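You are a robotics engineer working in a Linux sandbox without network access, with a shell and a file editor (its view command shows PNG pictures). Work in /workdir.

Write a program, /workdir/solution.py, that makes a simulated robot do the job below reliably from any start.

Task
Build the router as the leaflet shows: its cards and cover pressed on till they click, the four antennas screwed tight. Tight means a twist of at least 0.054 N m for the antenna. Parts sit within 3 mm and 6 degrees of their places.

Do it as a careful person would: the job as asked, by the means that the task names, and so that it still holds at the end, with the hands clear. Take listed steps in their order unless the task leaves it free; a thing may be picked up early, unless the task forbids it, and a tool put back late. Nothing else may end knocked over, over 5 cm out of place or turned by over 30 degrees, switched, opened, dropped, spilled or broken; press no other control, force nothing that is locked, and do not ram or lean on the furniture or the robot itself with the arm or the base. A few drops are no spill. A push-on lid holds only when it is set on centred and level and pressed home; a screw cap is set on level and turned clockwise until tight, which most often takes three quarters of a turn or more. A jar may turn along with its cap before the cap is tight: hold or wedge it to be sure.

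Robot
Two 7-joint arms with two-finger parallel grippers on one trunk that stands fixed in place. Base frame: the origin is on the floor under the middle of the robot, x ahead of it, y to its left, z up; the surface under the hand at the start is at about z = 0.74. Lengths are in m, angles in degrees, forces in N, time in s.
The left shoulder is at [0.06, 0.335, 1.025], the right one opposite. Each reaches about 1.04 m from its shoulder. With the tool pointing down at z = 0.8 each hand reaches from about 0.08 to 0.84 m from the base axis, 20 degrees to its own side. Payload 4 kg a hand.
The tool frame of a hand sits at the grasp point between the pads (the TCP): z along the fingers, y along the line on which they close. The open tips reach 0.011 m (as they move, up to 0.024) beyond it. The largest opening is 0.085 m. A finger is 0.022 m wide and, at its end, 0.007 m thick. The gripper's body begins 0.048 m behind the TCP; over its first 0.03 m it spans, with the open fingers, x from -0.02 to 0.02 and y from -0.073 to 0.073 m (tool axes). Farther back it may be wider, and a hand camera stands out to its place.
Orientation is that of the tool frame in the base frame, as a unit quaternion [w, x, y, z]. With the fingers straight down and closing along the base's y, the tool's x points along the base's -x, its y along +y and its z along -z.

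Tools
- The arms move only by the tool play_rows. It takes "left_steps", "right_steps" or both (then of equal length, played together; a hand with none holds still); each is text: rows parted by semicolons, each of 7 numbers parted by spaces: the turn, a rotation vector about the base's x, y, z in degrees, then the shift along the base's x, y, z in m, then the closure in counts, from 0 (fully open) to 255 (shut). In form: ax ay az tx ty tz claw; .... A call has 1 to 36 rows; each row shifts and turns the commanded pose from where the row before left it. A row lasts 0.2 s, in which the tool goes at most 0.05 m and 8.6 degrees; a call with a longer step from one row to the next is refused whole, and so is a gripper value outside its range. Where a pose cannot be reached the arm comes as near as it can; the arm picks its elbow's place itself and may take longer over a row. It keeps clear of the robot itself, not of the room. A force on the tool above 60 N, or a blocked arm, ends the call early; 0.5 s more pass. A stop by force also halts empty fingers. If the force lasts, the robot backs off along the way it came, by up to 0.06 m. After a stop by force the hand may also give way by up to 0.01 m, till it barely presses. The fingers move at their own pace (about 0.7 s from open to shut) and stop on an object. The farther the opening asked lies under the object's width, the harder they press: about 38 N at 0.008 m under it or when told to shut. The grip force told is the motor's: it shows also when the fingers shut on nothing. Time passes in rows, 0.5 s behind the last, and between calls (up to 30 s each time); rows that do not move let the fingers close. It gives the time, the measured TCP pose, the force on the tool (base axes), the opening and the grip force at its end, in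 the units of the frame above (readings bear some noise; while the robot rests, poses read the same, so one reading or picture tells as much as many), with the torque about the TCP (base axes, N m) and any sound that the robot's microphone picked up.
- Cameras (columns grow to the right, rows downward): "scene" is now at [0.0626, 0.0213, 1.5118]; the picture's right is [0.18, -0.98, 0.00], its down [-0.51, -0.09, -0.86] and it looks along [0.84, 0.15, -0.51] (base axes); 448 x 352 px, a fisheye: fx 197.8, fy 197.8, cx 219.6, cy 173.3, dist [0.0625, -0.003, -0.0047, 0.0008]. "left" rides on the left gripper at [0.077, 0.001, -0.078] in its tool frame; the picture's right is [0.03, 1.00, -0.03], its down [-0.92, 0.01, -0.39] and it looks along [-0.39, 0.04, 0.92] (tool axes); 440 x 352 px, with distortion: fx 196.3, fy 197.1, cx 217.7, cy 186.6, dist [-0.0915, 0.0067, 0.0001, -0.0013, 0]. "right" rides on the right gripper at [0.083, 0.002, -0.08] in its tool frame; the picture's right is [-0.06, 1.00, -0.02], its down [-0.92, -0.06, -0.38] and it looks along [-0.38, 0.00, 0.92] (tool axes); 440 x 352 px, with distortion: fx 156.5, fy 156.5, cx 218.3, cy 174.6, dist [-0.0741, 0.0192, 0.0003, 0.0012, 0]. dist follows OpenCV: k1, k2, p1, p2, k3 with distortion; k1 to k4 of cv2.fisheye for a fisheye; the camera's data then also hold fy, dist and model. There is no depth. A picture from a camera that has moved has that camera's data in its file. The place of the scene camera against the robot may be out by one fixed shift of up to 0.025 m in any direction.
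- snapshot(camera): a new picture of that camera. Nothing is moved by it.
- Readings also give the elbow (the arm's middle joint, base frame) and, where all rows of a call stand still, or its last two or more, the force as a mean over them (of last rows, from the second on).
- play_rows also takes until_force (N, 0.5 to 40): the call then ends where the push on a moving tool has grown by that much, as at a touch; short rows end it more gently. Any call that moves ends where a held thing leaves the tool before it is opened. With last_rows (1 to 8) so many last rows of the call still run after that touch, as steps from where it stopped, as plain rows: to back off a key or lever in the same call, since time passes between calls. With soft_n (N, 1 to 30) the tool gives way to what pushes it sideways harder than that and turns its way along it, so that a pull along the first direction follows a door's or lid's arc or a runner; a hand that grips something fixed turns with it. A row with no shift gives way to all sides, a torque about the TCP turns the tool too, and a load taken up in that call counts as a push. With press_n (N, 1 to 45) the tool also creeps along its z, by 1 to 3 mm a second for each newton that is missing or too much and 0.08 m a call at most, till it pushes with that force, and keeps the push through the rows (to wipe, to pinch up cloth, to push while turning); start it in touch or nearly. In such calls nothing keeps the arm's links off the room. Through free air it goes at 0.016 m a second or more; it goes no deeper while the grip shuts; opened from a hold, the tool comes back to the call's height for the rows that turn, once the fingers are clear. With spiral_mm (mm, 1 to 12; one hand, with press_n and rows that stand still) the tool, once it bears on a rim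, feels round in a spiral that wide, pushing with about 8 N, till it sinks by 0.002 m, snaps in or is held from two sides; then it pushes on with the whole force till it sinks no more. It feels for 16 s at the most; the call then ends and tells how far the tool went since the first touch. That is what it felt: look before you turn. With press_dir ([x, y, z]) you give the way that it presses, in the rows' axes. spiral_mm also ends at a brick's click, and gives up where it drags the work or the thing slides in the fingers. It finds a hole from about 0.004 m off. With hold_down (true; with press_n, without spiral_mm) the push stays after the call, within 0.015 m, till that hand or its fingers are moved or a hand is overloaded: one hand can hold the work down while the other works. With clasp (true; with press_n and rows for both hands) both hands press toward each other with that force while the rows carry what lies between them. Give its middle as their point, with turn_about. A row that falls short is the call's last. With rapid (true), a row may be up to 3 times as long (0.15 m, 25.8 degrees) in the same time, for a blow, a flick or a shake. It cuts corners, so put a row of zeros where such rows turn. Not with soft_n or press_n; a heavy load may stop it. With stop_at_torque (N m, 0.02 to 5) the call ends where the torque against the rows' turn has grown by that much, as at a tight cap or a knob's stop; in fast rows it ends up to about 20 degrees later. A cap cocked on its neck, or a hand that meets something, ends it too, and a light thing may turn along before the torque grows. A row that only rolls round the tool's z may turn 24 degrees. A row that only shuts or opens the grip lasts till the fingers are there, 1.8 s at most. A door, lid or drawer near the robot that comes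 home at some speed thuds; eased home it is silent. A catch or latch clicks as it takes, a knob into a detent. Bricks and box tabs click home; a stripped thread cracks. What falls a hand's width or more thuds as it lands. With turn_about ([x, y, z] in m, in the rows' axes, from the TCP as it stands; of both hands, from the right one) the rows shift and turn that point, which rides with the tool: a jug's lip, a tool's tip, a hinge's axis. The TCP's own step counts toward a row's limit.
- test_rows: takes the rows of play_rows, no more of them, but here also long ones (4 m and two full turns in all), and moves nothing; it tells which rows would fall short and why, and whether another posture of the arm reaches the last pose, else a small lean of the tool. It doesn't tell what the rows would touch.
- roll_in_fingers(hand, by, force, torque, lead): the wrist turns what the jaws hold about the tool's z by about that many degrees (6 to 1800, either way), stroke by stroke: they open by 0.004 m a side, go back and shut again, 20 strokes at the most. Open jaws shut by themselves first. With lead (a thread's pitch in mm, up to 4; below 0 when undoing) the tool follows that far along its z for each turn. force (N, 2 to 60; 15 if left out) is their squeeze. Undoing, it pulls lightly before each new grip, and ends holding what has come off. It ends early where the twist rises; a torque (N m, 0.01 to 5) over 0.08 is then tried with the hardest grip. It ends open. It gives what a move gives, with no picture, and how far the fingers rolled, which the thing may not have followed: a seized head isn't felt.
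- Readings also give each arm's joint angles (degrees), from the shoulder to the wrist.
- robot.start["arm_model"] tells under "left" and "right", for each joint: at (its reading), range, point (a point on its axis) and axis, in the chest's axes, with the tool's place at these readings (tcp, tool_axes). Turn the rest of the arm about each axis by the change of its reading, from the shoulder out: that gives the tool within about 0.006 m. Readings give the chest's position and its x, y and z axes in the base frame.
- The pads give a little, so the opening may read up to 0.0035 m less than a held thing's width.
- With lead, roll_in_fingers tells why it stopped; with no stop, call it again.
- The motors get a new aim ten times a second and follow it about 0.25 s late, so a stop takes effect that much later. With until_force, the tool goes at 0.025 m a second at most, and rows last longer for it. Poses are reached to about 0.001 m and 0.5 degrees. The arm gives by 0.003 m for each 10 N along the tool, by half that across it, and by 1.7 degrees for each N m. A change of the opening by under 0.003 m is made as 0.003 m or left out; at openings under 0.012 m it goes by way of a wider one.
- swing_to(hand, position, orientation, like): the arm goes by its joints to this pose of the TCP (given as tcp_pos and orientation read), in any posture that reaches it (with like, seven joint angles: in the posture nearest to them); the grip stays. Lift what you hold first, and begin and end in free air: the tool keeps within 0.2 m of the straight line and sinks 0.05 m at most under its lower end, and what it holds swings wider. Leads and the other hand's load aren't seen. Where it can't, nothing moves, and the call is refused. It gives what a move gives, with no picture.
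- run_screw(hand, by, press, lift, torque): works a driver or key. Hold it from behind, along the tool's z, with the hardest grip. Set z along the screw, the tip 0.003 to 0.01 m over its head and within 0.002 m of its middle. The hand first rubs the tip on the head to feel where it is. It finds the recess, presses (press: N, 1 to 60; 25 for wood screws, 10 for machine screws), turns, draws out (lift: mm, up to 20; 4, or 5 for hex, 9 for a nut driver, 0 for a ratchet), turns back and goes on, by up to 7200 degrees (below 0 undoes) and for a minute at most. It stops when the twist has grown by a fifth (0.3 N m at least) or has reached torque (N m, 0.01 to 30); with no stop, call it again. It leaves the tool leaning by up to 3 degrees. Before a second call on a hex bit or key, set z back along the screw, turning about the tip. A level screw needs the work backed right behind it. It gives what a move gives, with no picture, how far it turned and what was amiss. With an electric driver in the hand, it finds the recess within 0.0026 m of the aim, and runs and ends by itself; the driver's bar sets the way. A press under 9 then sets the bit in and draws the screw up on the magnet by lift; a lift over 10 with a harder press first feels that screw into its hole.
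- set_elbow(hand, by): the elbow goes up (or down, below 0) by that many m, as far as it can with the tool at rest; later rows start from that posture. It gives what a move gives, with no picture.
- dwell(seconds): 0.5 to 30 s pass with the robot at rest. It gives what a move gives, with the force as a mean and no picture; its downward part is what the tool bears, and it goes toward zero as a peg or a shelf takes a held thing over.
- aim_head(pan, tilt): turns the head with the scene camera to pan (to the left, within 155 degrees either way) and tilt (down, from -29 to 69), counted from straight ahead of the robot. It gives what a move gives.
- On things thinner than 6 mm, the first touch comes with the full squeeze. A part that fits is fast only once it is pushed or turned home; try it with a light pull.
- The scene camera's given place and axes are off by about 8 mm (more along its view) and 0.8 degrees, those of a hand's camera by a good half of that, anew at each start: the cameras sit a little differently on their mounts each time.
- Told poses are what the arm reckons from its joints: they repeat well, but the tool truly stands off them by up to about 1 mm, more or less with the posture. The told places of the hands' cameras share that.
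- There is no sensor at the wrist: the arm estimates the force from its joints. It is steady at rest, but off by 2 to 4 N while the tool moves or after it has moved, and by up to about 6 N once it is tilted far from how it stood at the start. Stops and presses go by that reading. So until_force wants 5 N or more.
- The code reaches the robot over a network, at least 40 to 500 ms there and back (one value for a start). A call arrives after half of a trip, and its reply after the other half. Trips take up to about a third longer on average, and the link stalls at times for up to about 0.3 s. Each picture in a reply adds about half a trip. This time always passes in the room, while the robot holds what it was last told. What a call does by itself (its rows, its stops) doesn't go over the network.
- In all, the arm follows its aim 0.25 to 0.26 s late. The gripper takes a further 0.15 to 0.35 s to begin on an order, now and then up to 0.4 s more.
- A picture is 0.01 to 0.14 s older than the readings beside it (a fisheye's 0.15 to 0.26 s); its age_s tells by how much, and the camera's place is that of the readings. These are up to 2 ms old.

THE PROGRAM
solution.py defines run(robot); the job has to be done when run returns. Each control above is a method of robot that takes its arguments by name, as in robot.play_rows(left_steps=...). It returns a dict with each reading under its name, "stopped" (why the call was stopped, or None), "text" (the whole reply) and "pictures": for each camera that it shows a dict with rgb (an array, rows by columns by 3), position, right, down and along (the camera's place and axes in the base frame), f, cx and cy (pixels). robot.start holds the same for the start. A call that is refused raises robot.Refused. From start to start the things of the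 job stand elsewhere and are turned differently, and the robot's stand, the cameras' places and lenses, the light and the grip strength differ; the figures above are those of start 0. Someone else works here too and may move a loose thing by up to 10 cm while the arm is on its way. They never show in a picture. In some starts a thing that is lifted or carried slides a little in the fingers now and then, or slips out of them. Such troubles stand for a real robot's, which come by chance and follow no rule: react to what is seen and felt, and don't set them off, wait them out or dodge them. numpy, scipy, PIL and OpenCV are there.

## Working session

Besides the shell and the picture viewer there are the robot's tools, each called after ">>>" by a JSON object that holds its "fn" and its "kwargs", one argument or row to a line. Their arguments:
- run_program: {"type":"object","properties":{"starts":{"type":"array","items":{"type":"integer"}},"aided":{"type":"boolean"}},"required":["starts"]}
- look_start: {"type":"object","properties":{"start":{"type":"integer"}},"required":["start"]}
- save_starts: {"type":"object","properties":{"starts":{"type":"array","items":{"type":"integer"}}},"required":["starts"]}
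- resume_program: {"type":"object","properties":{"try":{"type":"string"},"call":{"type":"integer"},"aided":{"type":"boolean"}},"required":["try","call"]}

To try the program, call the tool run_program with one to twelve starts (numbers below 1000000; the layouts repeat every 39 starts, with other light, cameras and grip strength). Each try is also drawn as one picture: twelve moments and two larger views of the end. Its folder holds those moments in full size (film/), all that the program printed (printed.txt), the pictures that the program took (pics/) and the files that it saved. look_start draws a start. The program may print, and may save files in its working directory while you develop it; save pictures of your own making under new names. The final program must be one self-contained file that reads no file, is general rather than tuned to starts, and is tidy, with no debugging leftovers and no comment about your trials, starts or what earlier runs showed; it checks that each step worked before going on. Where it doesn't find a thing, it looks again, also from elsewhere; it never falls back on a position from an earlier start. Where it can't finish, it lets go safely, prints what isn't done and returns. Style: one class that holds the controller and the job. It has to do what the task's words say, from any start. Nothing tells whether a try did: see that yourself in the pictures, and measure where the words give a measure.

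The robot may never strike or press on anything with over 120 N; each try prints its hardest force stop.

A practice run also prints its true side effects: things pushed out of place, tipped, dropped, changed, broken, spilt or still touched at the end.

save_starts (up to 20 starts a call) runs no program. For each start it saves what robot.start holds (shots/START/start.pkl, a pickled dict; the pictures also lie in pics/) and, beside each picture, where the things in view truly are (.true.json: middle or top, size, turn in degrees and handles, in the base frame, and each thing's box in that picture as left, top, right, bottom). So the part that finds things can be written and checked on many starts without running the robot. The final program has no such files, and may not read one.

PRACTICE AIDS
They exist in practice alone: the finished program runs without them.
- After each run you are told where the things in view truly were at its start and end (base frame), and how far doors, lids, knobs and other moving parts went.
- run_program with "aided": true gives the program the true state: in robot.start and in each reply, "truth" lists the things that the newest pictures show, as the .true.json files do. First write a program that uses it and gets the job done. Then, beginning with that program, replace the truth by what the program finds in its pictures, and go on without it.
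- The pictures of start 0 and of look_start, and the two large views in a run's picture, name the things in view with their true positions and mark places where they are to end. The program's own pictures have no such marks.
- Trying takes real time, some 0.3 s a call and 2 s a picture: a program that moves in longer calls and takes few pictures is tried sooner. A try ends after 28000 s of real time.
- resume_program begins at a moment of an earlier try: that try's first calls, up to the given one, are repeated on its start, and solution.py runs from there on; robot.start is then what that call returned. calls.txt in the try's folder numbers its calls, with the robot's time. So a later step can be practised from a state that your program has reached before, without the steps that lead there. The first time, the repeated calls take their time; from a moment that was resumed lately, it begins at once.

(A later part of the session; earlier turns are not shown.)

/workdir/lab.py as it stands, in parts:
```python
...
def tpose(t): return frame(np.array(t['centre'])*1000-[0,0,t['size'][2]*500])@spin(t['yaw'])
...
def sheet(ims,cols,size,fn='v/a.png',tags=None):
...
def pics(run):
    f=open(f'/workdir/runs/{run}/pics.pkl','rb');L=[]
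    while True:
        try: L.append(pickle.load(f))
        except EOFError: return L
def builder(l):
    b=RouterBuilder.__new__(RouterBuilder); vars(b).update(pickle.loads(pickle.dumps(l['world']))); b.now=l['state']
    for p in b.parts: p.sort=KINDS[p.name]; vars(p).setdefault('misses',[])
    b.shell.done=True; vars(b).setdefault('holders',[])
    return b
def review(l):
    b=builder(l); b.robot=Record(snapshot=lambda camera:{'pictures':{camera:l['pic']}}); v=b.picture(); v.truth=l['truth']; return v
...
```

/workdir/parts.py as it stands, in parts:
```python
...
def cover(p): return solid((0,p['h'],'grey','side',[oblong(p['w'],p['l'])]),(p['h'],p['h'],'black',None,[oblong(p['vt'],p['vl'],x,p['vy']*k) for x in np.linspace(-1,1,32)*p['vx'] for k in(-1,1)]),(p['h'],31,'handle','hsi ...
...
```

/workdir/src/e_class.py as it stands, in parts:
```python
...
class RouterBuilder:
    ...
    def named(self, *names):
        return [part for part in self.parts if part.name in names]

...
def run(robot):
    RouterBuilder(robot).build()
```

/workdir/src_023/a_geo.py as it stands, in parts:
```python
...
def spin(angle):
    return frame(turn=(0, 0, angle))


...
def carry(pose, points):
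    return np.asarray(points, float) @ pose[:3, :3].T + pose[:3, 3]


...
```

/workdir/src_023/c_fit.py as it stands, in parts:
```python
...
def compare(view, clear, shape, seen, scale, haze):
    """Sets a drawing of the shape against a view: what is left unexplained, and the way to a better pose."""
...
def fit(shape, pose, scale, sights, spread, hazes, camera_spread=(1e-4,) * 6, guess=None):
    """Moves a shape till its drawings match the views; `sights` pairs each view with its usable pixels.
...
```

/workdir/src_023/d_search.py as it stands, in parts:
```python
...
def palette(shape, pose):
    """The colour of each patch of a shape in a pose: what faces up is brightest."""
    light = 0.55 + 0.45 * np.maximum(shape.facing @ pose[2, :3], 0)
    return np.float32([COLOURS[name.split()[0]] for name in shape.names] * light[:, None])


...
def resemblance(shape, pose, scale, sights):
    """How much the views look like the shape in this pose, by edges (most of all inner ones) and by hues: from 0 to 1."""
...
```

```bash
cd /workdir && cat t34.py; cat src/c_fit.py; sed -n 249,275p runs/026_start85/moves.txt | cut -c1-140; grep -n "=== install small" runs/026_start89/moves.txt
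```

```text
# t34.py run:pic[:name] ... whole pictures with the believed boxes
from lab import *
ims=[];tags=[];C={}
for a in sys.argv[1:]:
    r,ps,*nm=a.split(':'); L=C[r]=C.get(r) or pics(r)
    for n in map(int,ps.split(',')):
        b=builder(L[n]); v=review(L[n]); im=np.clip(v.rgb/np.percentile(v.rgb,98)*240,0,255).astype(np.uint8).copy()
        for p in b.parts:
            if p.pose is not None and nm and nm[0] in p.name:
                cv2.polylines(im,[cv2.convexHull(project(v,carry(p.pose@b.zoom@p.sort.box,CUBE*1.2)).astype(np.int32))],True,(255,0,255),1)
        ims.append(im); tags.append(r[-7:]+' %d'%n)
sheet(ims,3,(500,400),'v/a.png',tags)


# ---------------------------------------------------------------- matching shapes to pictures

def camera_pose(picture):
    pose = frame(np.array(picture["position"]) * 1000)
    pose[:3, :3] = Rotation.from_matrix(np.c_[picture["right"], picture["down"], picture["along"]]).as_matrix()
    return pose


def straighten(picture):
    """A picture without its lens distortion; `told` is where the robot believes the camera to be."""
    height, width = picture["rgb"].shape[:2]
    focal, middle = picture["f"], np.array([width / 2 + 30, height / 2 + 24])
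    lens = np.array([[focal, 0, picture["cx"]], [0, picture.get("fy", focal), picture["cy"]], [0, 0, 1]])
    pinhole = np.array([[focal, 0, middle[0]], [0, focal, middle[1]], [0, 0, 1]])
    u, v = cv2.initUndistortRectifyMap(lens, np.array(picture.get("dist", [0] * 5), float), None, pinhole,
                                       (width + 60, height + 48), cv2.CV_32FC1)
    rgb = cv2.remap(picture["rgb"].astype(np.float32), u, v, cv2.INTER_CUBIC, borderMode=cv2.BORDER_REPLICATE)
    clear = ((u > 1) & (v > 1) & (u < width - 2) & (v < height - 2)).astype(np.uint8)
    told = camera_pose(picture)
    return Record(rgb=rgb, clear=clear, focal=focal, middle=middle, told=told, camera=told)


def project(view, points):
    seen = carry(inv(view.camera), points)
    return seen[..., :2] / np.maximum(seen[..., 2:], 5) * view.focal + view.middle


def plan_view(view, plane, half_width, half_depth, pitch, clear):
    """A view redrawn as a map of a plane (columns along its x, rows along its y), and where the map is valid."""
    x, y = np.meshgrid(np.arange(-half_width, half_width + pitch / 2, pitch),
                       np.arange(-half_depth, half_depth + pitch / 2, pitch))
    pixels = project(view, carry(plane, np.dstack([x, y, 0 * x]))).astype(np.float32)
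    return (cv2.remap(view.rgb, pixels, None, cv2.INTER_CUBIC, borderMode=cv2.BORDER_REPLICATE),
            cv2.remap(clear, pixels, None, cv2.INTER_NEAREST))


def shadow(view, blocks):
    """The pixels of a view that these blocks cover."""
    covered = np.zeros_like(view.clear)
    for box in blocks:
        corners = carry(box, CUBE)
        if carry(inv(view.camera), corners)[:, 2].max() > 5:
            cv2.fillConvexPoly(covered, cv2.convexHull(np.round(project(view, corners)).astype(np.int32)), 1)
    return covered


def blur(image, width):
    if width < 0.05:
        return image
    return cv2.GaussianBlur(image, (0, 0), width, borderType=cv2.BORDER_REPLICATE).reshape(image.shape)


def render(shape, seen, scale, view, softness):
    """Draws a shape whose pose in the camera's frame is `seen`: each patch's share in each pixel."""
    points = carry(seen, shape.points * scale)
    depth = np.maximum(points[:, 2], 5)
    pixels = points[:, :2] / depth[:, None] * view.focal + view.middle
    margin = int(4 * softness + 5)
    low = np.maximum(pixels.min(0).astype(int) - margin, 0)
    high = np.minimum(pixels.max(0).astype(int) + margin + 1, view.clear.shape[::-1])
    width, height = map(int, high - low)
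    if min(width, height) < 12 or depth.max() < 20:
        return None
    fine = 4 if width * height < 20000 else 3
    corners = np.round(((pixels - low + 0.5) * fine - 0.5) * 16).astype(np.int32)
    eye = inv(seen)[:3, 3] / scale
    facing = np.flatnonzero(shape.normal @ eye > shape.level)
    below = np.abs(shape.heights[facing] - eye[2]).mean(1).round(3)
    away = norm(shape.middle[facing] - eye, axis=1) * (shape.normal[facing, 2] == 0)
    order = facing[np.lexsort((facing, -away, -below))]
    rank = np.zeros((height * fine, width * fine), np.uint8)
    for number, face in enumerate(order, 1):
        cv2.fillPoly(rank, [corners[ring] for ring in shape.rings[face]], number, cv2.LINE_8, 4)
    patches, codes = np.unique(np.r_[0, shape.patch[order]], return_inverse=True)
    code = cv2.LUT(rank, np.resize(codes, 256).astype(np.uint8))
    share = np.stack([blur(cv2.resize(cv2.compare(code, k, cv2.CMP_EQ), (width, height), interpolation=cv2.INTER_AREA)
                           .astype(np.float32) / 255, softness) for k in range(len(patches))])
    return Record(window=np.s_[low[1]:high[1], low[0]:high[0]], fine=fine, depth=depth, order=order, rank=rank,
                  patches=patches, code=code, share=share, focal=view.focal * fine,
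                  middle=(view.middle - low + 0.5) * fine - 0.5)


def colour_in(share, rgb, usable, softness):
    """The colour of each patch that best explains a picture, and its gentle changes from place to place."""
    weights, flat = (share * usable).reshape(len(share), -1), rgb.reshape(-1, 3)
    area = weights.sum(1)
    mean = (weights @ flat + 1e-3 * flat.mean(0)) / (area[:, None] + 1e-3)
    ridge = 0.02 * area + 0.3
    tones = np.linalg.solve(weights @ weights.T + np.diag(ridge), weights @ flat + ridge[:, None] * mean)
    tones = np.clip(tones, 0, 270).astype(np.float32)
    rest = np.dstack([rgb - np.tensordot(share, tones, (0, 0)), np.ones_like(usable)])
    shades = np.empty(share.shape + (3,), np.float32)
    shades[:] = tones[:, None, None]
    for k, patch in enumerate(share):
        power, reach, floor = (16, 1.0, 0.003) if k == 0 else (4, 1.6, 0.03)
        pure = cv2.pow(patch * (patch > 0.1), power) * usable
        if pure.sum() > 15:
            local = cv2.resize(rest * pure[..., None], None, fx=1 / 3, fy=1 / 3, interpolation=cv2.INTER_AREA)
            local = blur(local, (1 + softness) / 2 * reach)
            shades[k] += cv2.resize(local[..., :3] / (local[..., 3:] + floor), usable.shape[::-1])
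    return tones, area, shades


def edge_rates(shape, seen, scale, drawn, shades):
    """How a drawing's colours change with the shape's shift, turn and size; last, how much edge a pixel holds."""
    code, fine = drawn.code, drawn.fine
    upright, level = np.argwhere(code[:, 1:] != code[:, :-1]), np.argwhere(code[1:] != code[:-1])
    here, there = np.r_[upright, level], np.r_[upright + (0, 1), level + (1, 0)]
    row, column = (here // fine).T
    jump = shades[code[tuple(here.T)], row, column] - shades[code[tuple(there.T)], row, column]
    face = drawn.order[np.maximum(drawn.rank[tuple(here.T)], drawn.rank[tuple(there.T)]).astype(int) - 1]
    ray = np.c_[((here + there)[:, ::-1] / 2 - drawn.middle) / drawn.focal, np.ones(len(here))]
    normal = shape.normal[face] @ seen[:3, :3].T
    depth = (shape.level[face] * scale + normal @ seen[:3, 3]) / np.minimum((normal * ray).sum(1), -1e-4)
    depth = np.clip(depth, np.minimum.reduceat(drawn.depth, shape.first)[face],
                    np.maximum.reduceat(drawn.depth, shape.first)[face])
    spot = carry(inv(seen), ray * depth[:, None])
    across = (there - here)[:, ::-1]
    push = (np.c_[across, -(across * ray[:, :2]).sum(1)] * (drawn.focal / fine ** 2 / depth)[:, None]) @ seen[:3, :3]
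    rate = np.c_[push, np.radians(np.cross(spot, push)), (spot * push).sum(1) / 100]
    rates = np.c_[(jump[:, :, None] * rate[:, None]).reshape(-1, 21), np.full(len(here), 1 / fine)]
    height, width = drawn.share.shape[1:]
    gather = csr_matrix((np.ones(len(here), np.float32), (row * width + column, np.arange(len(here)))),
                        (width * height, len(here)))
    return (gather @ rates.astype(np.float32)).reshape(height, width, 22)


def compare(view, clear, shape, seen, scale, haze):
    """Sets a drawing of the shape against a view: what is left unexplained, and the way to a better pose."""
    softness = math.hypot(0.6, haze)
    drawn = render(shape, seen, scale, view, softness)
    if drawn is None:
        return None
    rgb = blur(view.rgb[drawn.window], haze)
    usable = (blur(clear[drawn.window].astype(np.float32), softness) > 0.97).astype(np.float32)
    if (usable * (1 - drawn.share[0])).sum() < 20:
        return None
    tones, area, shades = colour_in(drawn.share, rgb, usable, softness)
    rest = rgb - np.einsum("kyx,kyxc->yxc", drawn.share, shades)
    rates = blur(edge_rates(shape, seen, scale, drawn, shades), softness)
    near = (rates[..., 21] > 0.01) & (usable > 0)
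    if near.sum() < 20:
        return None
    slopes = rates[near][:, :21].reshape(-1, 7)
    error = blur((rest * rest).sum(2), 0.8)[near]
    noise = np.median(error) + 6
    weighted = slopes * np.repeat(1 / (noise + error / 6) / 4 / (1 + softness ** 2), 3)[:, None]
    return Record(firmness=(weighted.T @ slopes).astype(float), pull=(weighted.T @ rest[near].ravel()).astype(float),
                  drawn=drawn, tones=tones, area=area, rgb=rgb, rest=rest, usable=usable, shades=shades, edges=rates[..., 21])


def fit(shape, pose, scale, sights, spread, hazes, camera_spread=(1e-4,) * 6, guess=None):
    """Moves a shape till its drawings match the views; `sights` pairs each view with its usable pixels.

    `spread` says how far the pose (in its own axes) and the scale (percent) may be off, `camera_spread`
    the same for the camera on its bracket. The pictures are blurred by each of `hazes` in turn.
    """
    first_pose, first_scale, shifted = pose, scale, np.eye(4)
    pose = pose if guess is None else guess
    prior = 1 / np.r_[spread, [1e-4] * (7 - len(spread)), camera_spread] ** 2
    wobble = np.r_[[0.1] * 3, [0.03] * 3, 0.1] ** 2
    for haze in hazes:
        for _ in range(6):
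            firmness = np.diag(prior)
            pull = -prior * np.r_[twist(inv(first_pose) @ pose), 100 * math.log(scale / first_scale), twist(shifted)]
            matches = []
            for view, clear in sights:
                eye = inv(pose) @ view.camera @ shifted
                match = compare(view, clear, shape, inv(eye), scale, haze)
                if match:
                    link = np.eye(7, 13)
                    link[:3, 7:10] = link[3:6, 10:] = -eye[:3, :3]
                    link[:3, 10:] = -np.radians(np.cross(eye[:3, 3], eye[:3, :3].T).T)
                    eased = link.T @ inv(np.eye(7) + match.firmness * wobble)
                    firmness += eased @ match.firmness @ link
                    pull += eased @ match.pull
                    matches.append(match)
            step = np.linalg.solve(firmness, pull) * 1.2
            pose, shifted = pose @ frame(step[:3], step[3:6]), shifted @ frame(step[7:10], step[10:])
            scale *= math.exp(step[6] / 100)
            if np.abs(step).max() < 0.05 + 0.15 * haze:
                break
    return Record(pose=pose, scale=scale, shifted=shifted, matches=matches, doubt=np.sqrt(np.diag(inv(firmness))))
[206 p64 t424] === install small heat sink wall 799
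[212 p67 t432] refine small heat sink 0.27 3 [ 815. -172.  730.] err [ 50.9 200.6  -0.5] yaw 30.4 tilt 0.0/0
[212 p67 t432] refine small heat sink 0.29 3 [ 813. -173.  730.] err [ 49.3 200.4  -0.5] yaw 32.0 tilt 0.0/0
[212 p67 t432] refine small heat sink 0.05 3 [ 872. -127.  741.] err [105.7 239.8   2.8] yaw 7.9 tilt 90.0/0
[212 p67 t432] refine small heat sink 0.21 3 [ 813. -173.  745.] err [ 49.2 199.7  -0.5] yaw 35.2 tilt 180.0/0
[212 p67 t432] refine small heat sink 0.21 3 [ 819. -177.  741.] err [ 54.3 203.1   2.8] yaw -16.6 tilt 90.0/0
[212 p67 t432] refine small heat sink 0.00 3 [ 691. -152.  748.] err [-79.8 219.4  10.3] yaw 41.0 tilt 90.0/0
[212 p67 t432] refine small heat sink 0.10 3 [873. -40. 741.] err [102.2 333.3   2.8] yaw 36.0 tilt 90.0/0
[212 p67 t432] refine small heat sink 0.10 3 [ 842. -162.  741.] err [ 77.8 203.6   2.8] yaw -43.1 tilt 90.0/0
[212 p67 t432] refine small heat sink 0.08 3 [873. -39. 741.] err [102.2 334.    2.8] yaw 30.0 tilt 90.0/0
[212 p67 t432] refine small heat sink 0.10 3 [925. -76. 741.] err [168.1 295.4   2.8] yaw 15.8 tilt 90.0/0
[212 p67 t432] refine small heat sink 0.07 3 [ 908. -198.  741.] err [144.4 182.1   2.8] yaw 18.1 tilt 90.0/0
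[212 p67 t432] refine small heat sink 0.00 3 [ 678. -155.  752.] err [-85.5 218.3   7. ] yaw 41.0 tilt 180.0/0
[212 p67 t432] pick_out small heat sink 0.29
[216 p69 t441] refine small heat sink 0.47 2 [ 813. -173.  730.] err [ 48.7 200.4  -0.5] yaw 33.8 tilt 0.0/0
[216 p69 t441] refine small heat sink 0.18 2 [ 926. -105.  730.] err [162.  267.8  -0.5] yaw 20.4 tilt 0.0/0
[216 p69 t441] refine small heat sink 0.22 2 [929. -89. 730.] err [165.2 283.6  -0.5] yaw 21.5 tilt 0.0/0
[216 p69 t441] refine small heat sink 0.19 2 [933. -73. 730.] err [168.6 300.3  -0.5] yaw 21.8 tilt 0.0/0
[216 p69 t441] refine small heat sink 0.13 2 [ 965. -131.  730.] err [201.2 241.8  -0.5] yaw 25.9 tilt 0.0/0
[216 p69 t441] pick_out small heat sink 0.47
[216 p69 t441] refine small heat sink 0.47 2 [ 813. -173.  730.] err [ 48.7 200.4  -0.5] yaw 33.8 tilt 0.0/0
[216 p69 t441] refine small heat sink 0.18 2 [ 926. -105.  730.] err [162.  267.8  -0.5] yaw 20.4 tilt 0.0/0
[216 p69 t441] refine small heat sink 0.22 2 [929. -89. 730.] err [165.2 283.6  -0.5] yaw 21.5 tilt 0.0/0
[216 p69 t441] refine small heat sink 0.19 2 [933. -73. 730.] err [168.6 300.3  -0.5] yaw 21.8 tilt 0.0/0
[216 p69 t441] refine small heat sink 0.13 2 [ 965. -131.  730.] err [201.2 241.8  -0.5] yaw 25.9 tilt 0.0/0
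[216 p69 t441] pick_out small heat sink 0.47
[222 p72 t450] refine small heat sink 0.23 3 [ 814. -173.  730.] err [ 50.  200.3  -0.5] yaw 33.3 tilt 0.0/0
311:[218 p66 t432] === install small heat sink wall 792
2089:[672 p259 t1482] === install small heat sink wall 2156
2715:[945 p355 t2002] === install small heat sink wall 2760
```

```bash
cd /workdir && cat src/d_search.py | sed -n 1,60p; grep -n "def sink" -A16 src/b_shapes.py; grep -n "^KINDS" -A22 src/b_shapes.py
```

```text
# ---------------------------------------------------------------- searching pictures

def palette(shape, pose):
    """The colour of each patch of a shape in a pose: what faces up is brightest."""
    light = 0.55 + 0.45 * np.maximum(shape.facing @ pose[2, :3], 0)
    return np.float32([COLOURS[name.split()[0]] for name in shape.names] * light[:, None])


def sketch(shape, pose, scale, pitch, reach):
    """A shape as seen from far above: its colours and how much of each pixel it covers."""
    side = 2 * reach + 1
    above = Record(focal=1e4 / pitch, middle=np.array([reach, reach]), clear=np.ones((side, side)))
    drawn = render(shape, inv(frame((0, 0, 1e4), (180, 0, 0))) @ pose, scale, above, 0.7)
    colours, cover = np.zeros((side, side, 3), np.float32), np.zeros((side, side), np.float32)
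    cover[drawn.window] = 1 - drawn.share[0]
    colours[drawn.window] = np.tensordot(drawn.share, palette(shape, pose)[drawn.patches], (0, 0))
    return (colours / (cover[..., None] + 1e-3))[::-1].copy(), cover[::-1].copy()


def edge_ways(picture):
    """Per pixel the way that an edge runs there (as a doubled angle), much the same for faint and strong edges."""
    slope = (cv2.Scharr(picture, -1, 1, 0) + 1j * cv2.Scharr(picture, -1, 0, 1)) / 32
    way = (slope ** 2).sum(2) / (blur((np.abs(slope) ** 2).sum(2), 1.0) + 0.06 ** 2)
    return blur(np.dstack([way.real, way.imag]), 0.7)


def tints(picture):
    """Per pixel a vector whose direction tells the hue and, more loosely, the brightness."""
    grey = np.maximum(picture.mean(-1, keepdims=True), 0) + 0.1
    return np.concatenate([(picture + 0.1) / grey - 1, 0.3 * np.log(grey / 0.7), np.full_like(grey, 0.2)], axis=-1)


def likeness(features, pattern, weights):
    """The cosine between a weighted pattern and a map of features, for each place of the pattern's middle."""
    def slide(image, kernel):
        return cv2.filter2D(image, -1, kernel, borderType=cv2.BORDER_REPLICATE)

    common = sum(slide(features[..., k], pattern[..., k] * weights) for k in range(pattern.shape[2]))
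    own = ((pattern ** 2).sum(2) * weights).sum()
    return np.maximum(common, 0) / np.sqrt(own * np.maximum(slide((features ** 2).sum(2), weights), 0.3 * own))


def peaks(score, floor, apart, most):
    """The (row, column) of the highest places of a map, some way apart."""
    score, found = score.copy(), []
    while len(found) < most and score.max() > floor:
        row, column = np.unravel_index(score.argmax(), score.shape)
        found.append((row, column))
        cv2.circle(score, (int(column), int(row)), int(apart), -1, -1)
    return found


def scan(view, clear, sort, scale, plane, half, lying=np.eye(4)):
    """Likely poses, with their scores, of a kind of part that lies on a plane within `half` of its origin."""
    size = np.abs(lying[:3, :3]) @ sort.size * scale
    lying = grounded(lying, sort.size * scale)
    top = plane @ frame(UP * min(size[2], 18))
    pitch = max(size[:2].max() / 60, (view.camera[2, 3] - top[2, 3]) / view.focal)
57:def sink_shape(colour, width, height, fins):
58-    return solid((0, 3.5, colour + " shaded", colour + " base", [oblong(width, width)]),
59-                 (3.5, height, colour, colour, [oblong(1.4, width - 0.3, x) for x in np.linspace(-1, 1, fins) * (width / 2 - 0.7)]))
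60-
61-
62-def board_shape():
63-    pads, rims = [], []
64-    for patch, (width, depth, x, y) in SOCKETS.items():
65-        pads.append((patch, oblong(width + 1.1, depth + 1.1, x, y)))
66-        rims += [oblong(width + 4.1, depth + 4.1, x, y), pads[-1][1][::-1]]
67-    can = [oblong(21.7, 29.7, -14, -21)]
68-    return solid((0, 2, "green", "green", [notched(181, 102, 12)]), *painted(2.3, *pads),
69-                 (2.3, 5.4, "black", "black", rims), (2.3, 5.4, None, "steel", can), (5.4, 16, "white", "steel", can))
70-
71-
72-def shell_shape():
73-    outline = oblong(248, 158.6)
155:KINDS = {
156-    "shell": kind(shell_shape(), (250, 160, LIP), None, [], 0, [], repeat=360, blocks=shell_blocks()),
157-    "main board": kind(board_shape(), (181, 102, 16), "shell", [(*BAY, FLOOR + 0.5)], 7.5, [7], repeat=360,
158-                       blocks=[((-90.5, 90.5), (-51, 51), (0, 5.4)), ((-25, -3), (-36, -6), (2, 16))]),
159-    "battery": kind(solid((2.5, 17, "purple edge", "purple", [oblong(35.8, 66.4)]),
160-                          *painted(19.2, ("purple", oblong(31, 61.5)), ("white", oblong(22.2, 40.2)), ("black", oblong(22.2, 6)))),
161-                    (37, 68, 19), "shell", [(*BATTERY_POCKET, FLOOR)], 8, [9.5, 13.7], fixing="push"),
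162-    "blue card": socketed(card_shape("blue", 42), 9, ["blue"], [4.2], fixing="click"),
163-    "red card": socketed(card_shape("red", 36), 9, ["red"], [4.2], fixing="click"),
164-    "yellow card": socketed(card_shape("yellow", 30), 9, ["yellow"], [4.2], fixing="click"),
165-    "copper heat sink": socketed(sink_shape("copper", 36, 18, 9), 18, ["steel wide"], [9, 12]),
166-    "fan": socketed(solid((0, 12.1, "grey", "black", [oblong(29.4, 29.4)]), *painted(12.1, ("grey blades", circle(25))),
167-                          *painted(12.6, ("steel", circle(11.5)))), 12, ["grey"], [5, 6.8], repeat=90),
168-    "light guide": kind(solid((0, 20, "cream", "cream", [oblong(55.8, 8.8)]),
169-                              *painted(20, ("lime", *[circle(4, x) for x in range(-22, 23, 11)]))),
170-                        (56, 9, 20), "shell", [(*GUIDE_SLOT, FLOOR + 2)], 6, [9, 12.5], fixing="push", sway=(0.3, 12, 8)),
171-    "small heat sink": socketed(sink_shape("steel", 22, 15, 6), 15, ["steel back", "steel front"], [7.5, 9.5]),
172-    "cover": kind(solid((0.5, 18.6, "grey", "grey", [oblong(247.5, 133)]), *painted(18.6, ("black", *VENTS)),
173-                        (18.6, 31, "grey handle", "grey handle", [oblong(124.5, 20.5)])),
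174-                  (250, 136, 31), "shell", [(0, -12.2, DECK)], 5, [21], fixing="click",
175-                  blocks=[((-125, 125), (-68, 68), (0, 19)), ((-62, 62), (-10.3, 10.3), (19, 31))]),
176-    "antenna": kind(solid(*[(foot, top, "black 0", "black", [circle(width)])
177-                            for foot, top, width in ((0, 24, 12.9), (24, 136, 11.2), (136, 138.3, 9.5), (138.3, 140, 6))]),
```

```bash
cd /workdir && sed -n 60,120p src/d_search.py; grep -n "^COLOURS" -A8 src/b_shapes.py; sed -n 40,80p lab.py;  python t34.py 026_start85:24,25,30:small 026_start89:24,26,27:small
```

```text
    pitch = max(size[:2].max() / 60, (view.camera[2, 3] - top[2, 3]) / view.focal)
    half = round(half / pitch) * pitch
    picture, valid = plan_view(view, top, half, half, pitch, clear)
    edges, hues = edge_ways(picture / view.white) * valid[..., None], tints(picture / view.white)
    turns = np.arange(0, 360 if tilt(lying) > 1 else sort.repeat, 10 if size[:2].max() < 100 else 5)
    reach = int(norm(size[:2]) / 2 / pitch) + 6
    scores = np.empty((len(turns), *valid.shape))
    for score, turn in zip(scores, turns):
        colours, cover = sketch(sort.shape, spin(turn) @ lying, scale, pitch, reach)
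        outlined = edge_ways(np.dstack([(colours - 0.5) * cover[..., None], 0.4 * cover]))
        score[:] = likeness(edges, outlined, cv2.dilate(cover, np.ones((5, 5)))) * likeness(hues, tints(colours), cover ** 4)
    best = scores.max(0) * (blur(valid.astype(np.float32), size[:2].min() / pitch / 3) > 0.8)
    return [(best[row, column], plane @ frame((column * pitch - half, row * pitch - half, 0))
             @ spin(turns[scores[:, row, column].argmax()]) @ lying)
            for row, column in peaks(best, 0.1, size[:2].max() / pitch * 0.7, 6)]


def spot_rods(views, scale, plane, leans):
    """Likely poses, with their scores, of antennas that stand or lean on a plane: they are thin and dark in every view."""
    pitch, half = 2.5, 80
    cells = np.stack(np.mgrid[:58, -half:half, -half:half][::-1], axis=-1) * pitch
    votes = np.ones(cells.shape[:3], np.float32)
    for view in views:
        green = blur(view.rgb[..., 1] / view.white[1], 0.7)
        side = 2 * round(view.focal / 11) + 1
        around = cv2.morphologyEx(green, cv2.MORPH_CLOSE, np.ones((side, side)))
        dark = np.where(view.clear, np.clip((1 - green / (around + 0.01)) * 2.2, 0, 1) * (green < 0.42), 0.4)
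        pixels = np.float32(project(view, carry(plane, cells.reshape(-1, 2 * half, 3))))
        votes *= cv2.remap(np.float32(dark), pixels, None, cv2.INTER_LINEAR, borderValue=0.4).reshape(votes.shape)
    poses = [spin(turn) @ frame(np.multiply((-70, 0, 6), nod(lean)[0, 2] * scale)) @ nod(lean)
             for lean in leans for turn in np.linspace(0, 360, lean // 2 + 2)[1:]]
    lines = [np.rint(carry(pose, np.linspace(12 * UP, 134 * UP, 12) * scale) / pitch).astype(int) for pose in poses]
    scores = np.array([blur(np.mean([np.roll(votes[z], (-y, -x), (0, 1)) for x, y, z in line], axis=0), 0.8) for line in lines])
    best, which = scores.max(0), scores.argmax(0)
    return [(best[spot], plane @ frame(cells[0][spot]) @ poses[which[spot]]) for spot in peaks(best, 0.1, 6 + max(leans) / 8, 8)]


def resemblance(shape, pose, scale, sights):
    """How much the views look like the shape in this pose, by edges (most of all inner ones) and by hues: from 0 to 1."""
    def cosine(seen, drawn, weights, floor):
        common, found, due = (((a * b).sum(2) * weights).sum() for a, b in ((seen, drawn), (seen, seen), (drawn, drawn)))
        return max(common, 1e-6) / math.sqrt(max(found, floor * due) * due + 1e-9)

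    total = 0
    for view, clear in sights:
        match = compare(view, clear, shape, inv(view.camera) @ pose, scale, 0.5)
        if match:
            cover = 1 - match.drawn.share[0]
            seen = match.rgb / view.white
            drawn = np.tensordot(match.drawn.share, palette(shape, pose)[match.drawn.patches], (0, 0))
            drawn += (1 - cover[..., None]) * match.shades[0] / view.white
            weights = (cover > 0.1) + 2 * cv2.erode(np.float32(cover > 0.9), np.ones((7, 7)))
            total += (cosine(edge_ways(seen), edge_ways(drawn), match.usable * weights, 1)
                      * cosine(tints(blur(seen, 1.3)), tints(blur(drawn, 1.3)), match.usable * cover ** 4, 0))
    return total / len(sights)
189:COLOURS = {"ground": (0, 0, 0), "white": (1, 1, 1.03), "steel": (0.85, 0.85, 0.88), "grey": (0.33, 0.32, 0.34),
190-           "black": (0.17, 0.17, 0.18), "cream": (1.02, 1.02, 0.92), "lime": (0.45, 0.8, 0.45), "green": (0.25, 0.52, 0.28),
191-           "blue": (0.22, 0.5, 0.95), "red": (0.95, 0.2, 0.17), "yellow": (1.05, 0.88, 0.25), "purple": (0.5, 0.37, 0.72),
192-           "copper": (0.85, 0.43, 0.17)}
        for k in keys:
            a=[c({**p,k:p[k]+i*st}) for i in (-1,0,1)]; cur=a[0]+a[2]-2*a[1]
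            p[k]+=st*float(np.clip((a[0]-a[2])/2/cur,-1.5,1.5) if cur>0 else np.argmin(a)-1)
        print({k:round(p[k],1) for k in keys},round(a[1]),flush=True)
    return p
def calib(): return pickle.load(open('/workdir/cal.pkl','rb'))[0]
def target(v,name):
    T=[t for t in v.truth if name in t['name']]
    return min(T,key=lambda t:norm(project(v,np.array(t['centre'])*1000)-v.middle+[0,25])) if T else None
TN={'shell':'router shell','main board':'main board','blue card':'blue radio card','red card':'red radio card','yellow card':'yellow radio card','small heat sink':'small heat sink','copper heat sink':'copper heat sink','fan':'cooling fan','light guide':'light guide','battery':'backup battery','cover':'router cover','antenna':'antenna'}
def matcolour(v,S):
    pic,ok=plan_view(v,S@frame((0,-38,0)),390,140,6,v.clear)
    return np.median(pic[ok>0],axis=0)
def whiteratio(L,c,h):
    R=[]
    for l in L:
        if l['tag']=='cal' and l['cam']==h:
            v=mkview(l,c[h][1]); pic,ok=plan_view(v,c[h][0]@frame((0,0,18)),110,70,4,v.clear); R.append(np.percentile(pic[ok>0],75,axis=0)/matcolour(v,c[h][0]))
    return np.median(R,axis=0)
def pics(run):
    f=open(f'/workdir/runs/{run}/pics.pkl','rb');L=[]
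    while True:
        try: L.append(pickle.load(f))
        except EOFError: return L
def builder(l):
    b=RouterBuilder.__new__(RouterBuilder); vars(b).update(pickle.loads(pickle.dumps(l['world']))); b.now=l['state']
    for p in b.parts: p.sort=KINDS[p.name]; vars(p).setdefault('misses',[])
    b.shell.done=True; vars(b).setdefault('holders',[])
    return b
def review(l):
    b=builder(l); b.robot=Record(snapshot=lambda camera:{'pictures':{camera:l['pic']}}); v=b.picture(); v.truth=l['truth']; return v
def near(l,name,pose):
    T=[t for t in l['truth'] if t['name']==TN[name]]
    return min(T,key=lambda t:norm(np.array(t['centre'])*1000-pose[:3,3])) if T else None
import re
def refines(run,nv=3):
    L=pics(run)
    for line in open(f'/workdir/runs/{run}/moves.txt'):
        m=re.match(r'\[\d+ p(\d+) t\d+\] refine ([a-z ]+) ([\d.]+) %d \[(.*?)\]'%nv,line)
        if m:
            n=int(m[1]); b=builder(L[n-1]); pos=np.array(m[4].split(),float)
```

View /workdir/v/a.png

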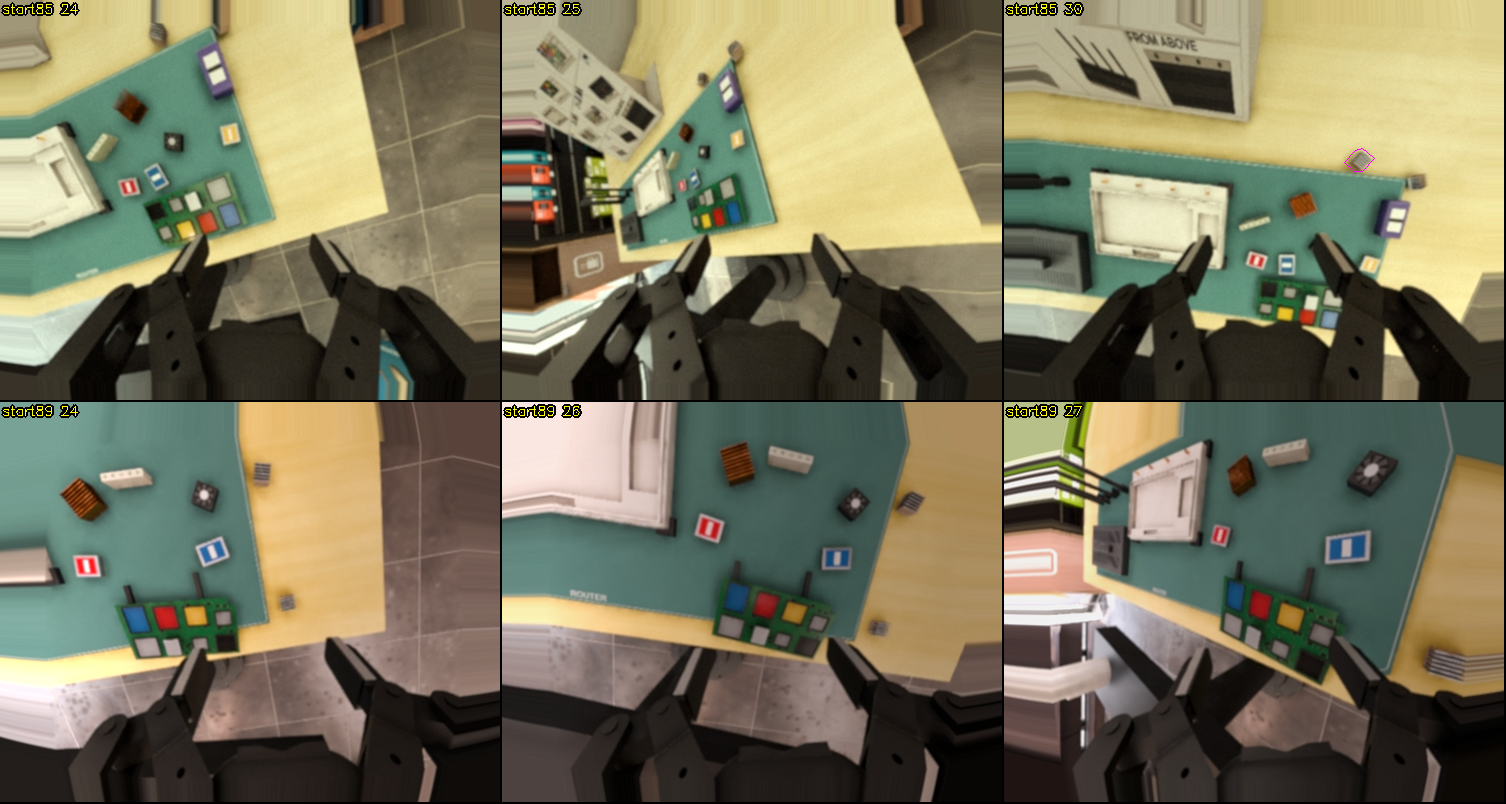

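```bash
cd /workdir && sed -n 80,100p lab.py; sed -n 1,56p src/b_shapes.py | grep -v "^$" | head -60; for s in 85 89; do echo $s; grep "refine small" runs/026_start$s/moves.txt | python -c "
import sys,re,numpy as np
last=None
for l in sys.stdin:
    m=re.search(r'p(\d+) .*sink ([\d.]+) (\d) \[(.*?)\] err \[(.*?)\].*tilt (.*)',l)
    if m and np.linalg.norm(np.array(m[5].split(),float))<6 and (m[1],m[2])!=last: last=(m[1],m[2]); print('p'+m[1],m[2],m[3],m[4].replace('.',''),m[6],end=' | ')
" | cut -c1-1800; echo; done
```

```text
            n=int(m[1]); b=builder(L[n-1]); pos=np.array(m[4].split(),float)
            ps=[p for p in b.named(m[2]) if p.pose is not None]
            if ps: yield n,b,min(ps,key=lambda p:norm(p.pose[:3,3]-pos)),[review(l) for l in L[n-nv:n]],L[n-1]
def seated(run,nv=2):
    L=pics(run)
    for line in open(f'/workdir/runs/{run}/moves.txt'):
        m=re.match(r'\[\d+ p(\d+) t\d+\] sits ([a-z ]+) (True|False) \[(.*?)\]',line)
        if m and norm(np.array(m[4].split(),float))<20:
            n=int(m[1]); b=builder(L[n-1]); p=[p for p in b.named(m[2]) if p.seat and not p.done][0]
            yield n,b,p,[review(l) for l in L[n-nv:n]],L[n-1]
# ---------------------------------------------------------------- shapes
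def oblong(width, depth, x=0, y=0):
    return np.array([[-width, -depth], [width, -depth], [width, depth], [-width, depth]]) / 2 + (x, y)
def circle(width, x=0, y=0):
    angles = np.radians(np.arange(0, 360, 30))
    return np.c_[np.cos(angles), np.sin(angles)] * width * 0.51 + (x, y)
def notched(width, depth, notch, x=0, y=0):
    ring = oblong(width, depth, x, y)
    return np.r_[ring[:2], ring[2] - [(0, notch), (notch, notch), (notch, 0)], ring[3:]]
def solid(*layers):
    """A drawable shape from upright prisms: (foot, top, the top's patch, the walls' patch, outlines).
    A patch is an area of one colour, named by that colour; walls that face different ways are patches of their own.
    """
    faces = []
    for foot, top, lid, wall, rings in layers:
        for ring in rings if wall else ():
            for a, b in zip(ring, np.roll(ring, -1, 0)):
                normal = np.array([b[1] - a[1], a[0] - b[0], 0]) / norm(b - a)
                way = round(heading(normal) / 90) % 4 if len(ring) < 12 else 0
                faces.append(([np.array([[*a, foot], [*b, foot], [*b, top], [*a, top]])], normal, f"{wall} {way}"))
        if wall and foot == layers[0][0]:
            faces.append(([np.c_[ring, np.zeros(len(ring))] for ring in rings], -UP, f"{wall} under"))
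        if lid:
            faces.append(([np.c_[ring, np.full(len(ring), top)] for ring in rings], UP, lid))
    outlines, normals, patches = zip(*faces)
    names = list(dict.fromkeys(("ground",) + patches))
    counter = itertools.count()
    rings = [[np.array([next(counter) for _ in ring]) for ring in face] for face in outlines]
    middles = np.array([face[0].mean(0) for face in outlines])
    normals, patch = np.array(normals), np.array([names.index(name) for name in patches])
    facing = [normals[patch == k].mean(0) * ("shaded" not in name) for k, name in enumerate(names) if k]
    return Record(points=np.vstack(sum(outlines, [])), rings=rings, first=[face[0][0] for face in rings],
                  normal=normals, middle=middles, level=(middles * normals).sum(1), names=names, patch=patch,
                  heights=np.array([face[0][[0, -1], 2] for face in outlines]), facing=np.array([UP, *facing]))
def painted(height, *patterns):
    return [(height, height, patch, None, rings) for patch, *rings in patterns]
def card_shape(colour, length):
    return solid((0, 3, colour + " base", colour, [oblong(30, length)]),
                 (3, 9, "white", "steel", [oblong(29.4, length - 0.6)]),
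                 *painted(9, (colour, oblong(23.4, length - 8.6)), ("white stripe", oblong(18.5, length / 5 - 0.2))))
85
p87 0.32 2  746 -464  735 20.0/24 | p87 0.22 2  740 -467  742 68.2/24 | p135 0.36 2  747 -467  730 0.0/24 | p135 0.58 2  745 -465  735 26.5/24 | p135 0.30 2  745 -468  744 164.6/24 | p138 0.36 3  744 -465  734 25.0/24 | p138 0.33 3  741 -460  741 90.0/24 | p138 0.27 3  741 -459  739 93.2/24 | p139 0.43 4  744 -465  734 24.2/24 | p143 0.60 3 627 -93 750 0.0/0 | p146 0.51 3  764 -373  730 0.0/0 | p146 0.24 3  756 -367  741 90.0/0 | p146 0.51 3  764 -373  730 0.0/0 | p146 0.48 3  764 -373  745 180.0/0 | p146 0.39 3  763 -377  733 55.8/0 | p148 0.47 2  765 -373  730 0.0/0 | p148 0.29 2  765 -373  745 180.0/0 | p148 0.50 2  765 -373  730 0.0/0 | p148 0.45 2  765 -373  730 0.0/0 | p151 0.43 3  765 -373  730 0.0/0 | p151 0.40 3  764 -372  745 180.0/0 | p151 0.43 3  765 -373  730 0.0/0 | p151 0.32 3  764 -377  731 55.3/0 | p152 0.39 4  765 -373  730 0.0/0 | p155 0.36 3  764 -373  730 0.0/0 | p155 0.37 3  764 -372  745 180.0/0 | p155 0.18 3  768 -374  741 90.0/0 | p155 0.23 3  759 -381  741 90.0/0 | p155 0.37 3  764 -373  730 0.0/0 | p156 0.32 4  764 -373  730 0.0/0 | p159 0.30 3  765 -372  730 0.0/0 | p159 0.14 3  769 -373  741 90.0/0 | p159 0.27 3  765 -372  745 180.0/0 | p159 0.16 3  760 -380  741 90.0/0 | p160 0.29 4  765 -372  730 0.0/0 | p164 0.54 3 584 -54 750 0.0/0 | p164 0.56 3 584 -54 765 173.2/0 | p164 0.24 3 575 -54 760 90.0/0 | p164 0.56 3 584 -54 765 172.2/0 | p165 0.51 4 584 -54 765 173.3/0 | p168 0.50 3 477  -1 748 90.0/90 | p168 0.76 3 477  -1 748 90.0/90 | p168 0.50 3 477  -1 748 90.0/90 | p169 0.64 4 477  -1 748 90.0/90 | p172 0.66 3 477  -1 748 90.0/90 | p172 0.40 3 467   8 748 90.0/90 | p173 0.56 4 477  -1 748 90.0/90 | p176 0.51 3 470   3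 738 0.0/180 | p176 0.90 3 470   3 752 180.0/180 | p176 0.91 3 470   3 752 180.0/180 | p176 0.43 3 473   0 748 90.0/180 |

89
p90 0.40 2  484 -381  734 0.0/0 | p90 0.36 2  484 -381  748 180.0/0 | p90 0.14 2  476 -375  744 90.0/0 | p90 0.18 2  483 -369  744 90.0/0 | p94 0.43 2  484 -382  734 0.0/0 | p94 0.33 2  484 -382  748 180.0/0 | p94 0.28 2  485 -376  744 90.0/0 | p94 0.39 2  484 -377  744 90.0/0 | p129 0.45 2  484 -381  734 0.0/0 | p129 0.37 2  484 -380  748 180.0/0 | p129 0.21 2  486 -383  744 90.0/0 | p129 0.10 2  491 -373  744 90.0/0 | p133 0.40 2  485 -382  734 0.0/0 | p133 0.29 2  485 -384  748 180.0/0 | p133 0.27 2  485 -376  744 90.0/0 | p172 0.22 2  484 -380  734 0.0/0 | p172 0.25 2  485 -384  744 90.0/0 | p172 0.33 2  483 -369  744 90.0/0 | p172 0.41 2  484 -380  748 180.0/0 | p178 0.44 2  484 -380  734 0.0/0 | p178 0.29 2  484 -383  748 180.0/0 | p178 0.27 2  484 -375  744 90.0/0 | p178 0.20 2  477 -383  744 90.0/0 | p262 0.43 3  658 -351  734 0.0/0 | p262 0.42 3  658 -351  734 0.0/0 | p262 0.19 3  662 -353  744 90.0/0 | p262 0.23 3  659 -342  744 90.0/0 | p262 0.30 3  658 -351  748 180.0/0 | p264 0.42 2  658 -351  734 0.0/0 | p264 0.31 2  658 -351  748 180.0/0 | p264 0.25 2  659 -344  738 53.8/0 | p264 0.42 2  658 -351  734 0.0/0 | p266 0.35 2  659 -353  734 0.0/0 | p266 0.24 2  660 -353  748 180.0/0 | p266 0.18 2  666 -356  744 90.0/0 | p268 0.25 2  661 -357  744 90.0/0 | p270 0.37 2  484 -382  734 0.0/0 | p270 0.25 2  484 -384  748 180.0/0 | p270 0.37 2  659 -351  734 0.0/0 | p270 0.15 2  478 -384  744 90.0/0 | p270 0.19 2  478 -384  744 90.0/0 | p270 0.17 2  665 -356  744 90.0/0 | p270 0.30 2  659 -351  748 180.0/0 | p270 0.21 2  665 -357  744 90.0/0 | p272 0.39 2  484 -380  734 0.0/0 | p272 0.29 2  659 -352  734 0.0/0 | p272 0.39 2  484 -380  734 0.0/0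 | p272 0.29 2  659 -352  734 0.0/0 | p272 0.39 2  484 -380  734 0.0/0 | p272 0.38 2  484 -380  748 180.0/0 | p272 0.12 2  4
```

```bash
cd /workdir && cat > t47.py <<'E'
from lab import *
ims=[];tags=[]
def show(run,n,nv,pos=None):
    L=pics(run); b=builder(L[n-1]); p=b.named('small heat sink')[0]
    T=[t for t in L[n-1]['truth'] if t['name']=='small heat sink']; t=min(T,key=lambda t:norm(np.array(t['centre'][:2])*1000-pos))
    V=[review(l) for l in L[n-nv:n]]; S=[(v,v.clear) for v in V]
    best=max((fit(p.sort.shape,tpose(t)@spin(k),b.scale,S,(3,3,1e-3,1e-3,1e-3,4),(1.1,.5)).pose for k in (0,90)),key=lambda P:resemblance(p.sort.shape,P,b.scale,S))
    for v in V:
        m=compare(v,v.clear,p.sort.shape,inv(v.camera)@best,b.scale,0.5); cover=1-m.drawn.share[0]
        seen=m.rgb/v.white; dr=np.tensordot(m.drawn.share,palette(p.sort.shape,best)[m.drawn.patches],(0,0))+(1-cover[...,None])*m.shades[0]/v.white
        ims.append(np.hstack([seen,dr])*220); tags.append('%s p%d %.2f'%(run[9:],n,resemblance(p.sort.shape,best,b.scale,[(v,v.clear)])))
show('026_start85',146,3,(764,-373)); show('026_start89',262,3,(658,-351)); show('026_start89',94,2,(484,-382)); show('026_start85',143,1,(627,-93)); show('026_start84',65,3,(523,-425)); show('026_start91',65,3,(597,-459))
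sheet(ims,3,(420,190),'v/a.png',tags)
E
python t47.py
```

```text
(no output)
```

View /workdir/v/a.png

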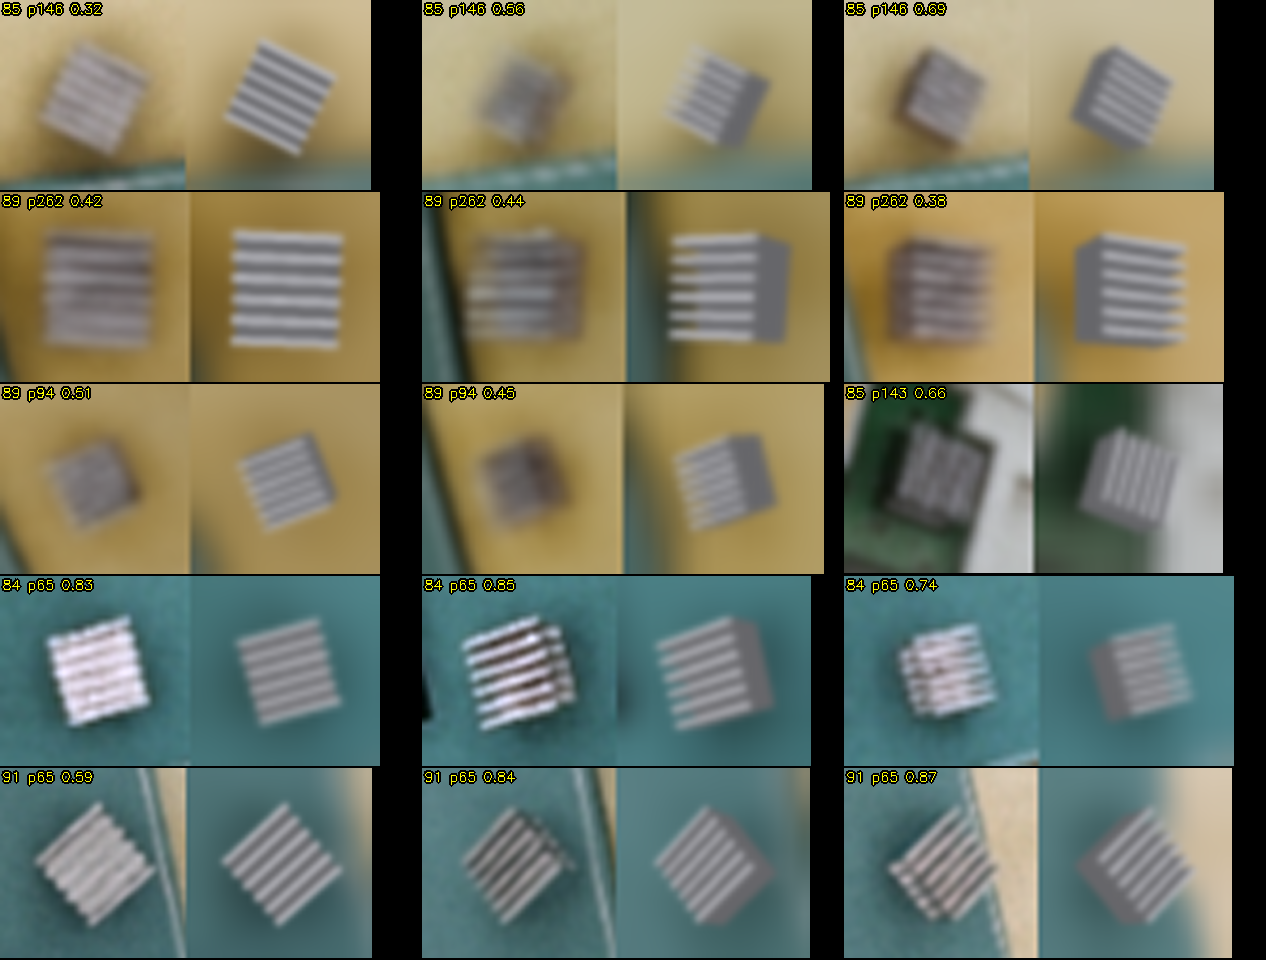

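```bash
cd /workdir && nproc; grep -n "^LEAFLET\|^SPOTS\|^TABLE\|^MAT\|^UNSEEN\|^RAILS" -A1 src/b_shapes.py | cut -c1-200; cat > t48.py <<'E'
from lab import *
import collections
for run in sys.argv[1:]:
    L=pics(run); b=builder(L[-1]); D=collections.defaultdict(list)
    for l in open(f'runs/{run}/moves.txt'):
        m=re.search(r'p(\d+) .*refine small heat sink ([\d.]+) (\d) \[(.*?)\] err \[(.*?)\].*tilt (.*)/',l)
        if m and float(m[2])>0.33 and norm(np.array(m[5].split(),float))>10:
            q=carry(inv(b.mat),np.array(m[4].split(),float)); D[tuple((np.round(q[:2]/25)*25).astype(int).tolist())].append((float(m[2]),int(m[3]),round(q[2]),round(float(m[6])),int(m[1])))
    print(run)
    for k,v in sorted(D.items(),key=lambda kv:-max(kv[1])[0])[:12]: print('  ',k,len(v),max(v),max([x for x in v if x[1]==3] or [0]))
E
python t48.py 026_start85 026_start89
```

```text
2
182:TABLE, MAT = block((-620, 620), (-280, 450), (-60, -8)), block((-440, 440), (-208, 132), (-60, 0))
183:RAILS = [block((x - 4, x + 4), (-176, -107), (0, 10)) for x in (232, 341)]
184-HOLDER = block((-10, 10), (-10, 10), (0, 14))
185:LEAFLET = frame((0, 125, 0), (55, 0, 0)) @ block((-330, 330), (0, 320), (-200, 0))
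186:UNSEEN = block((-560, -150), (-210, 170), (0, 145))
187:SPOTS = [*itertools.product(range(-510, 511, 170), (-130, 100)), (-400, 310), (400, 310)]
188-FACES = [np.eye(4), nod(90), frame(turn=(90, 0, 0)), DOWN]
026_start85
   (0, -100) 25 (0.78, 3, 40, 169, 277) (0.78, 3, 40, 169, 277)
   (25, -75) 23 (0.7, 3, 29, 168, 267) (0.7, 3, 29, 168, 267)
   (50, 25) 1 (0.7, 3, 14, 3, 296) (0.7, 3, 14, 3, 296)
   (-25, -75) 17 (0.6, 3, 32, 99, 274) (0.6, 3, 32, 99, 274)
   (125, 200) 27 (0.57, 2, 12, 24, 32) 0
   (125, 225) 8 (0.52, 2, 30, 34, 76) 0
   (-50, -75) 4 (0.5, 3, 10, 20, 180) (0.5, 3, 10, 20, 180)
   (50, -25) 7 (0.49, 3, 32, 2, 292) (0.49, 3, 32, 2, 292)
   (-50, -50) 1 (0.48, 3, 9, 15, 172) (0.48, 3, 9, 15, 172)
   (125, 250) 6 (0.46, 2, -7, 30, 124) 0
   (0, -75) 1 (0.42, 3, 32, 97, 274) (0.42, 3, 32, 97, 274)
   (75, 225) 1 (0.39, 2, 6, 46, 129) 0
026_start89
   (275, 325) 25 (0.59, 3, 21, 136, 371) (0.59, 3, 21, 136, 371)
   (275, 175) 6 (0.55, 2, 19, 153, 34) 0
   (275, 350) 6 (0.46, 3, 9, 21, 371) (0.46, 3, 9, 21, 371)
   (275, 250) 2 (0.44, 3, 23, 138, 245) (0.44, 3, 23, 138, 245)
   (225, 400) 2 (0.44, 3, 3, 57, 380) (0.44, 3, 3, 57, 380)
   (275, 275) 6 (0.43, 3, 19, 134, 259) (0.43, 3, 19, 134, 259)
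   (175, -250) 2 (0.42, 2, -3, 31, 92) 0
   (225, 375) 6 (0.42, 3, 2, 90, 383) (0.42, 3, 2, 90, 383)
   (75, -250) 2 (0.38, 2, -2, 20, 92) 0
   (225, 350) 2 (0.38, 3, 5, 80, 361) (0.38, 3, 5, 80, 361)
   (200, 325) 1 (0.38, 3, 2, 90, 281) (0.38, 3, 2, 90, 281)
   (175, 325) 1 (0.38, 3, 2, 90, 281) (0.38, 3, 2, 90, 281)
```

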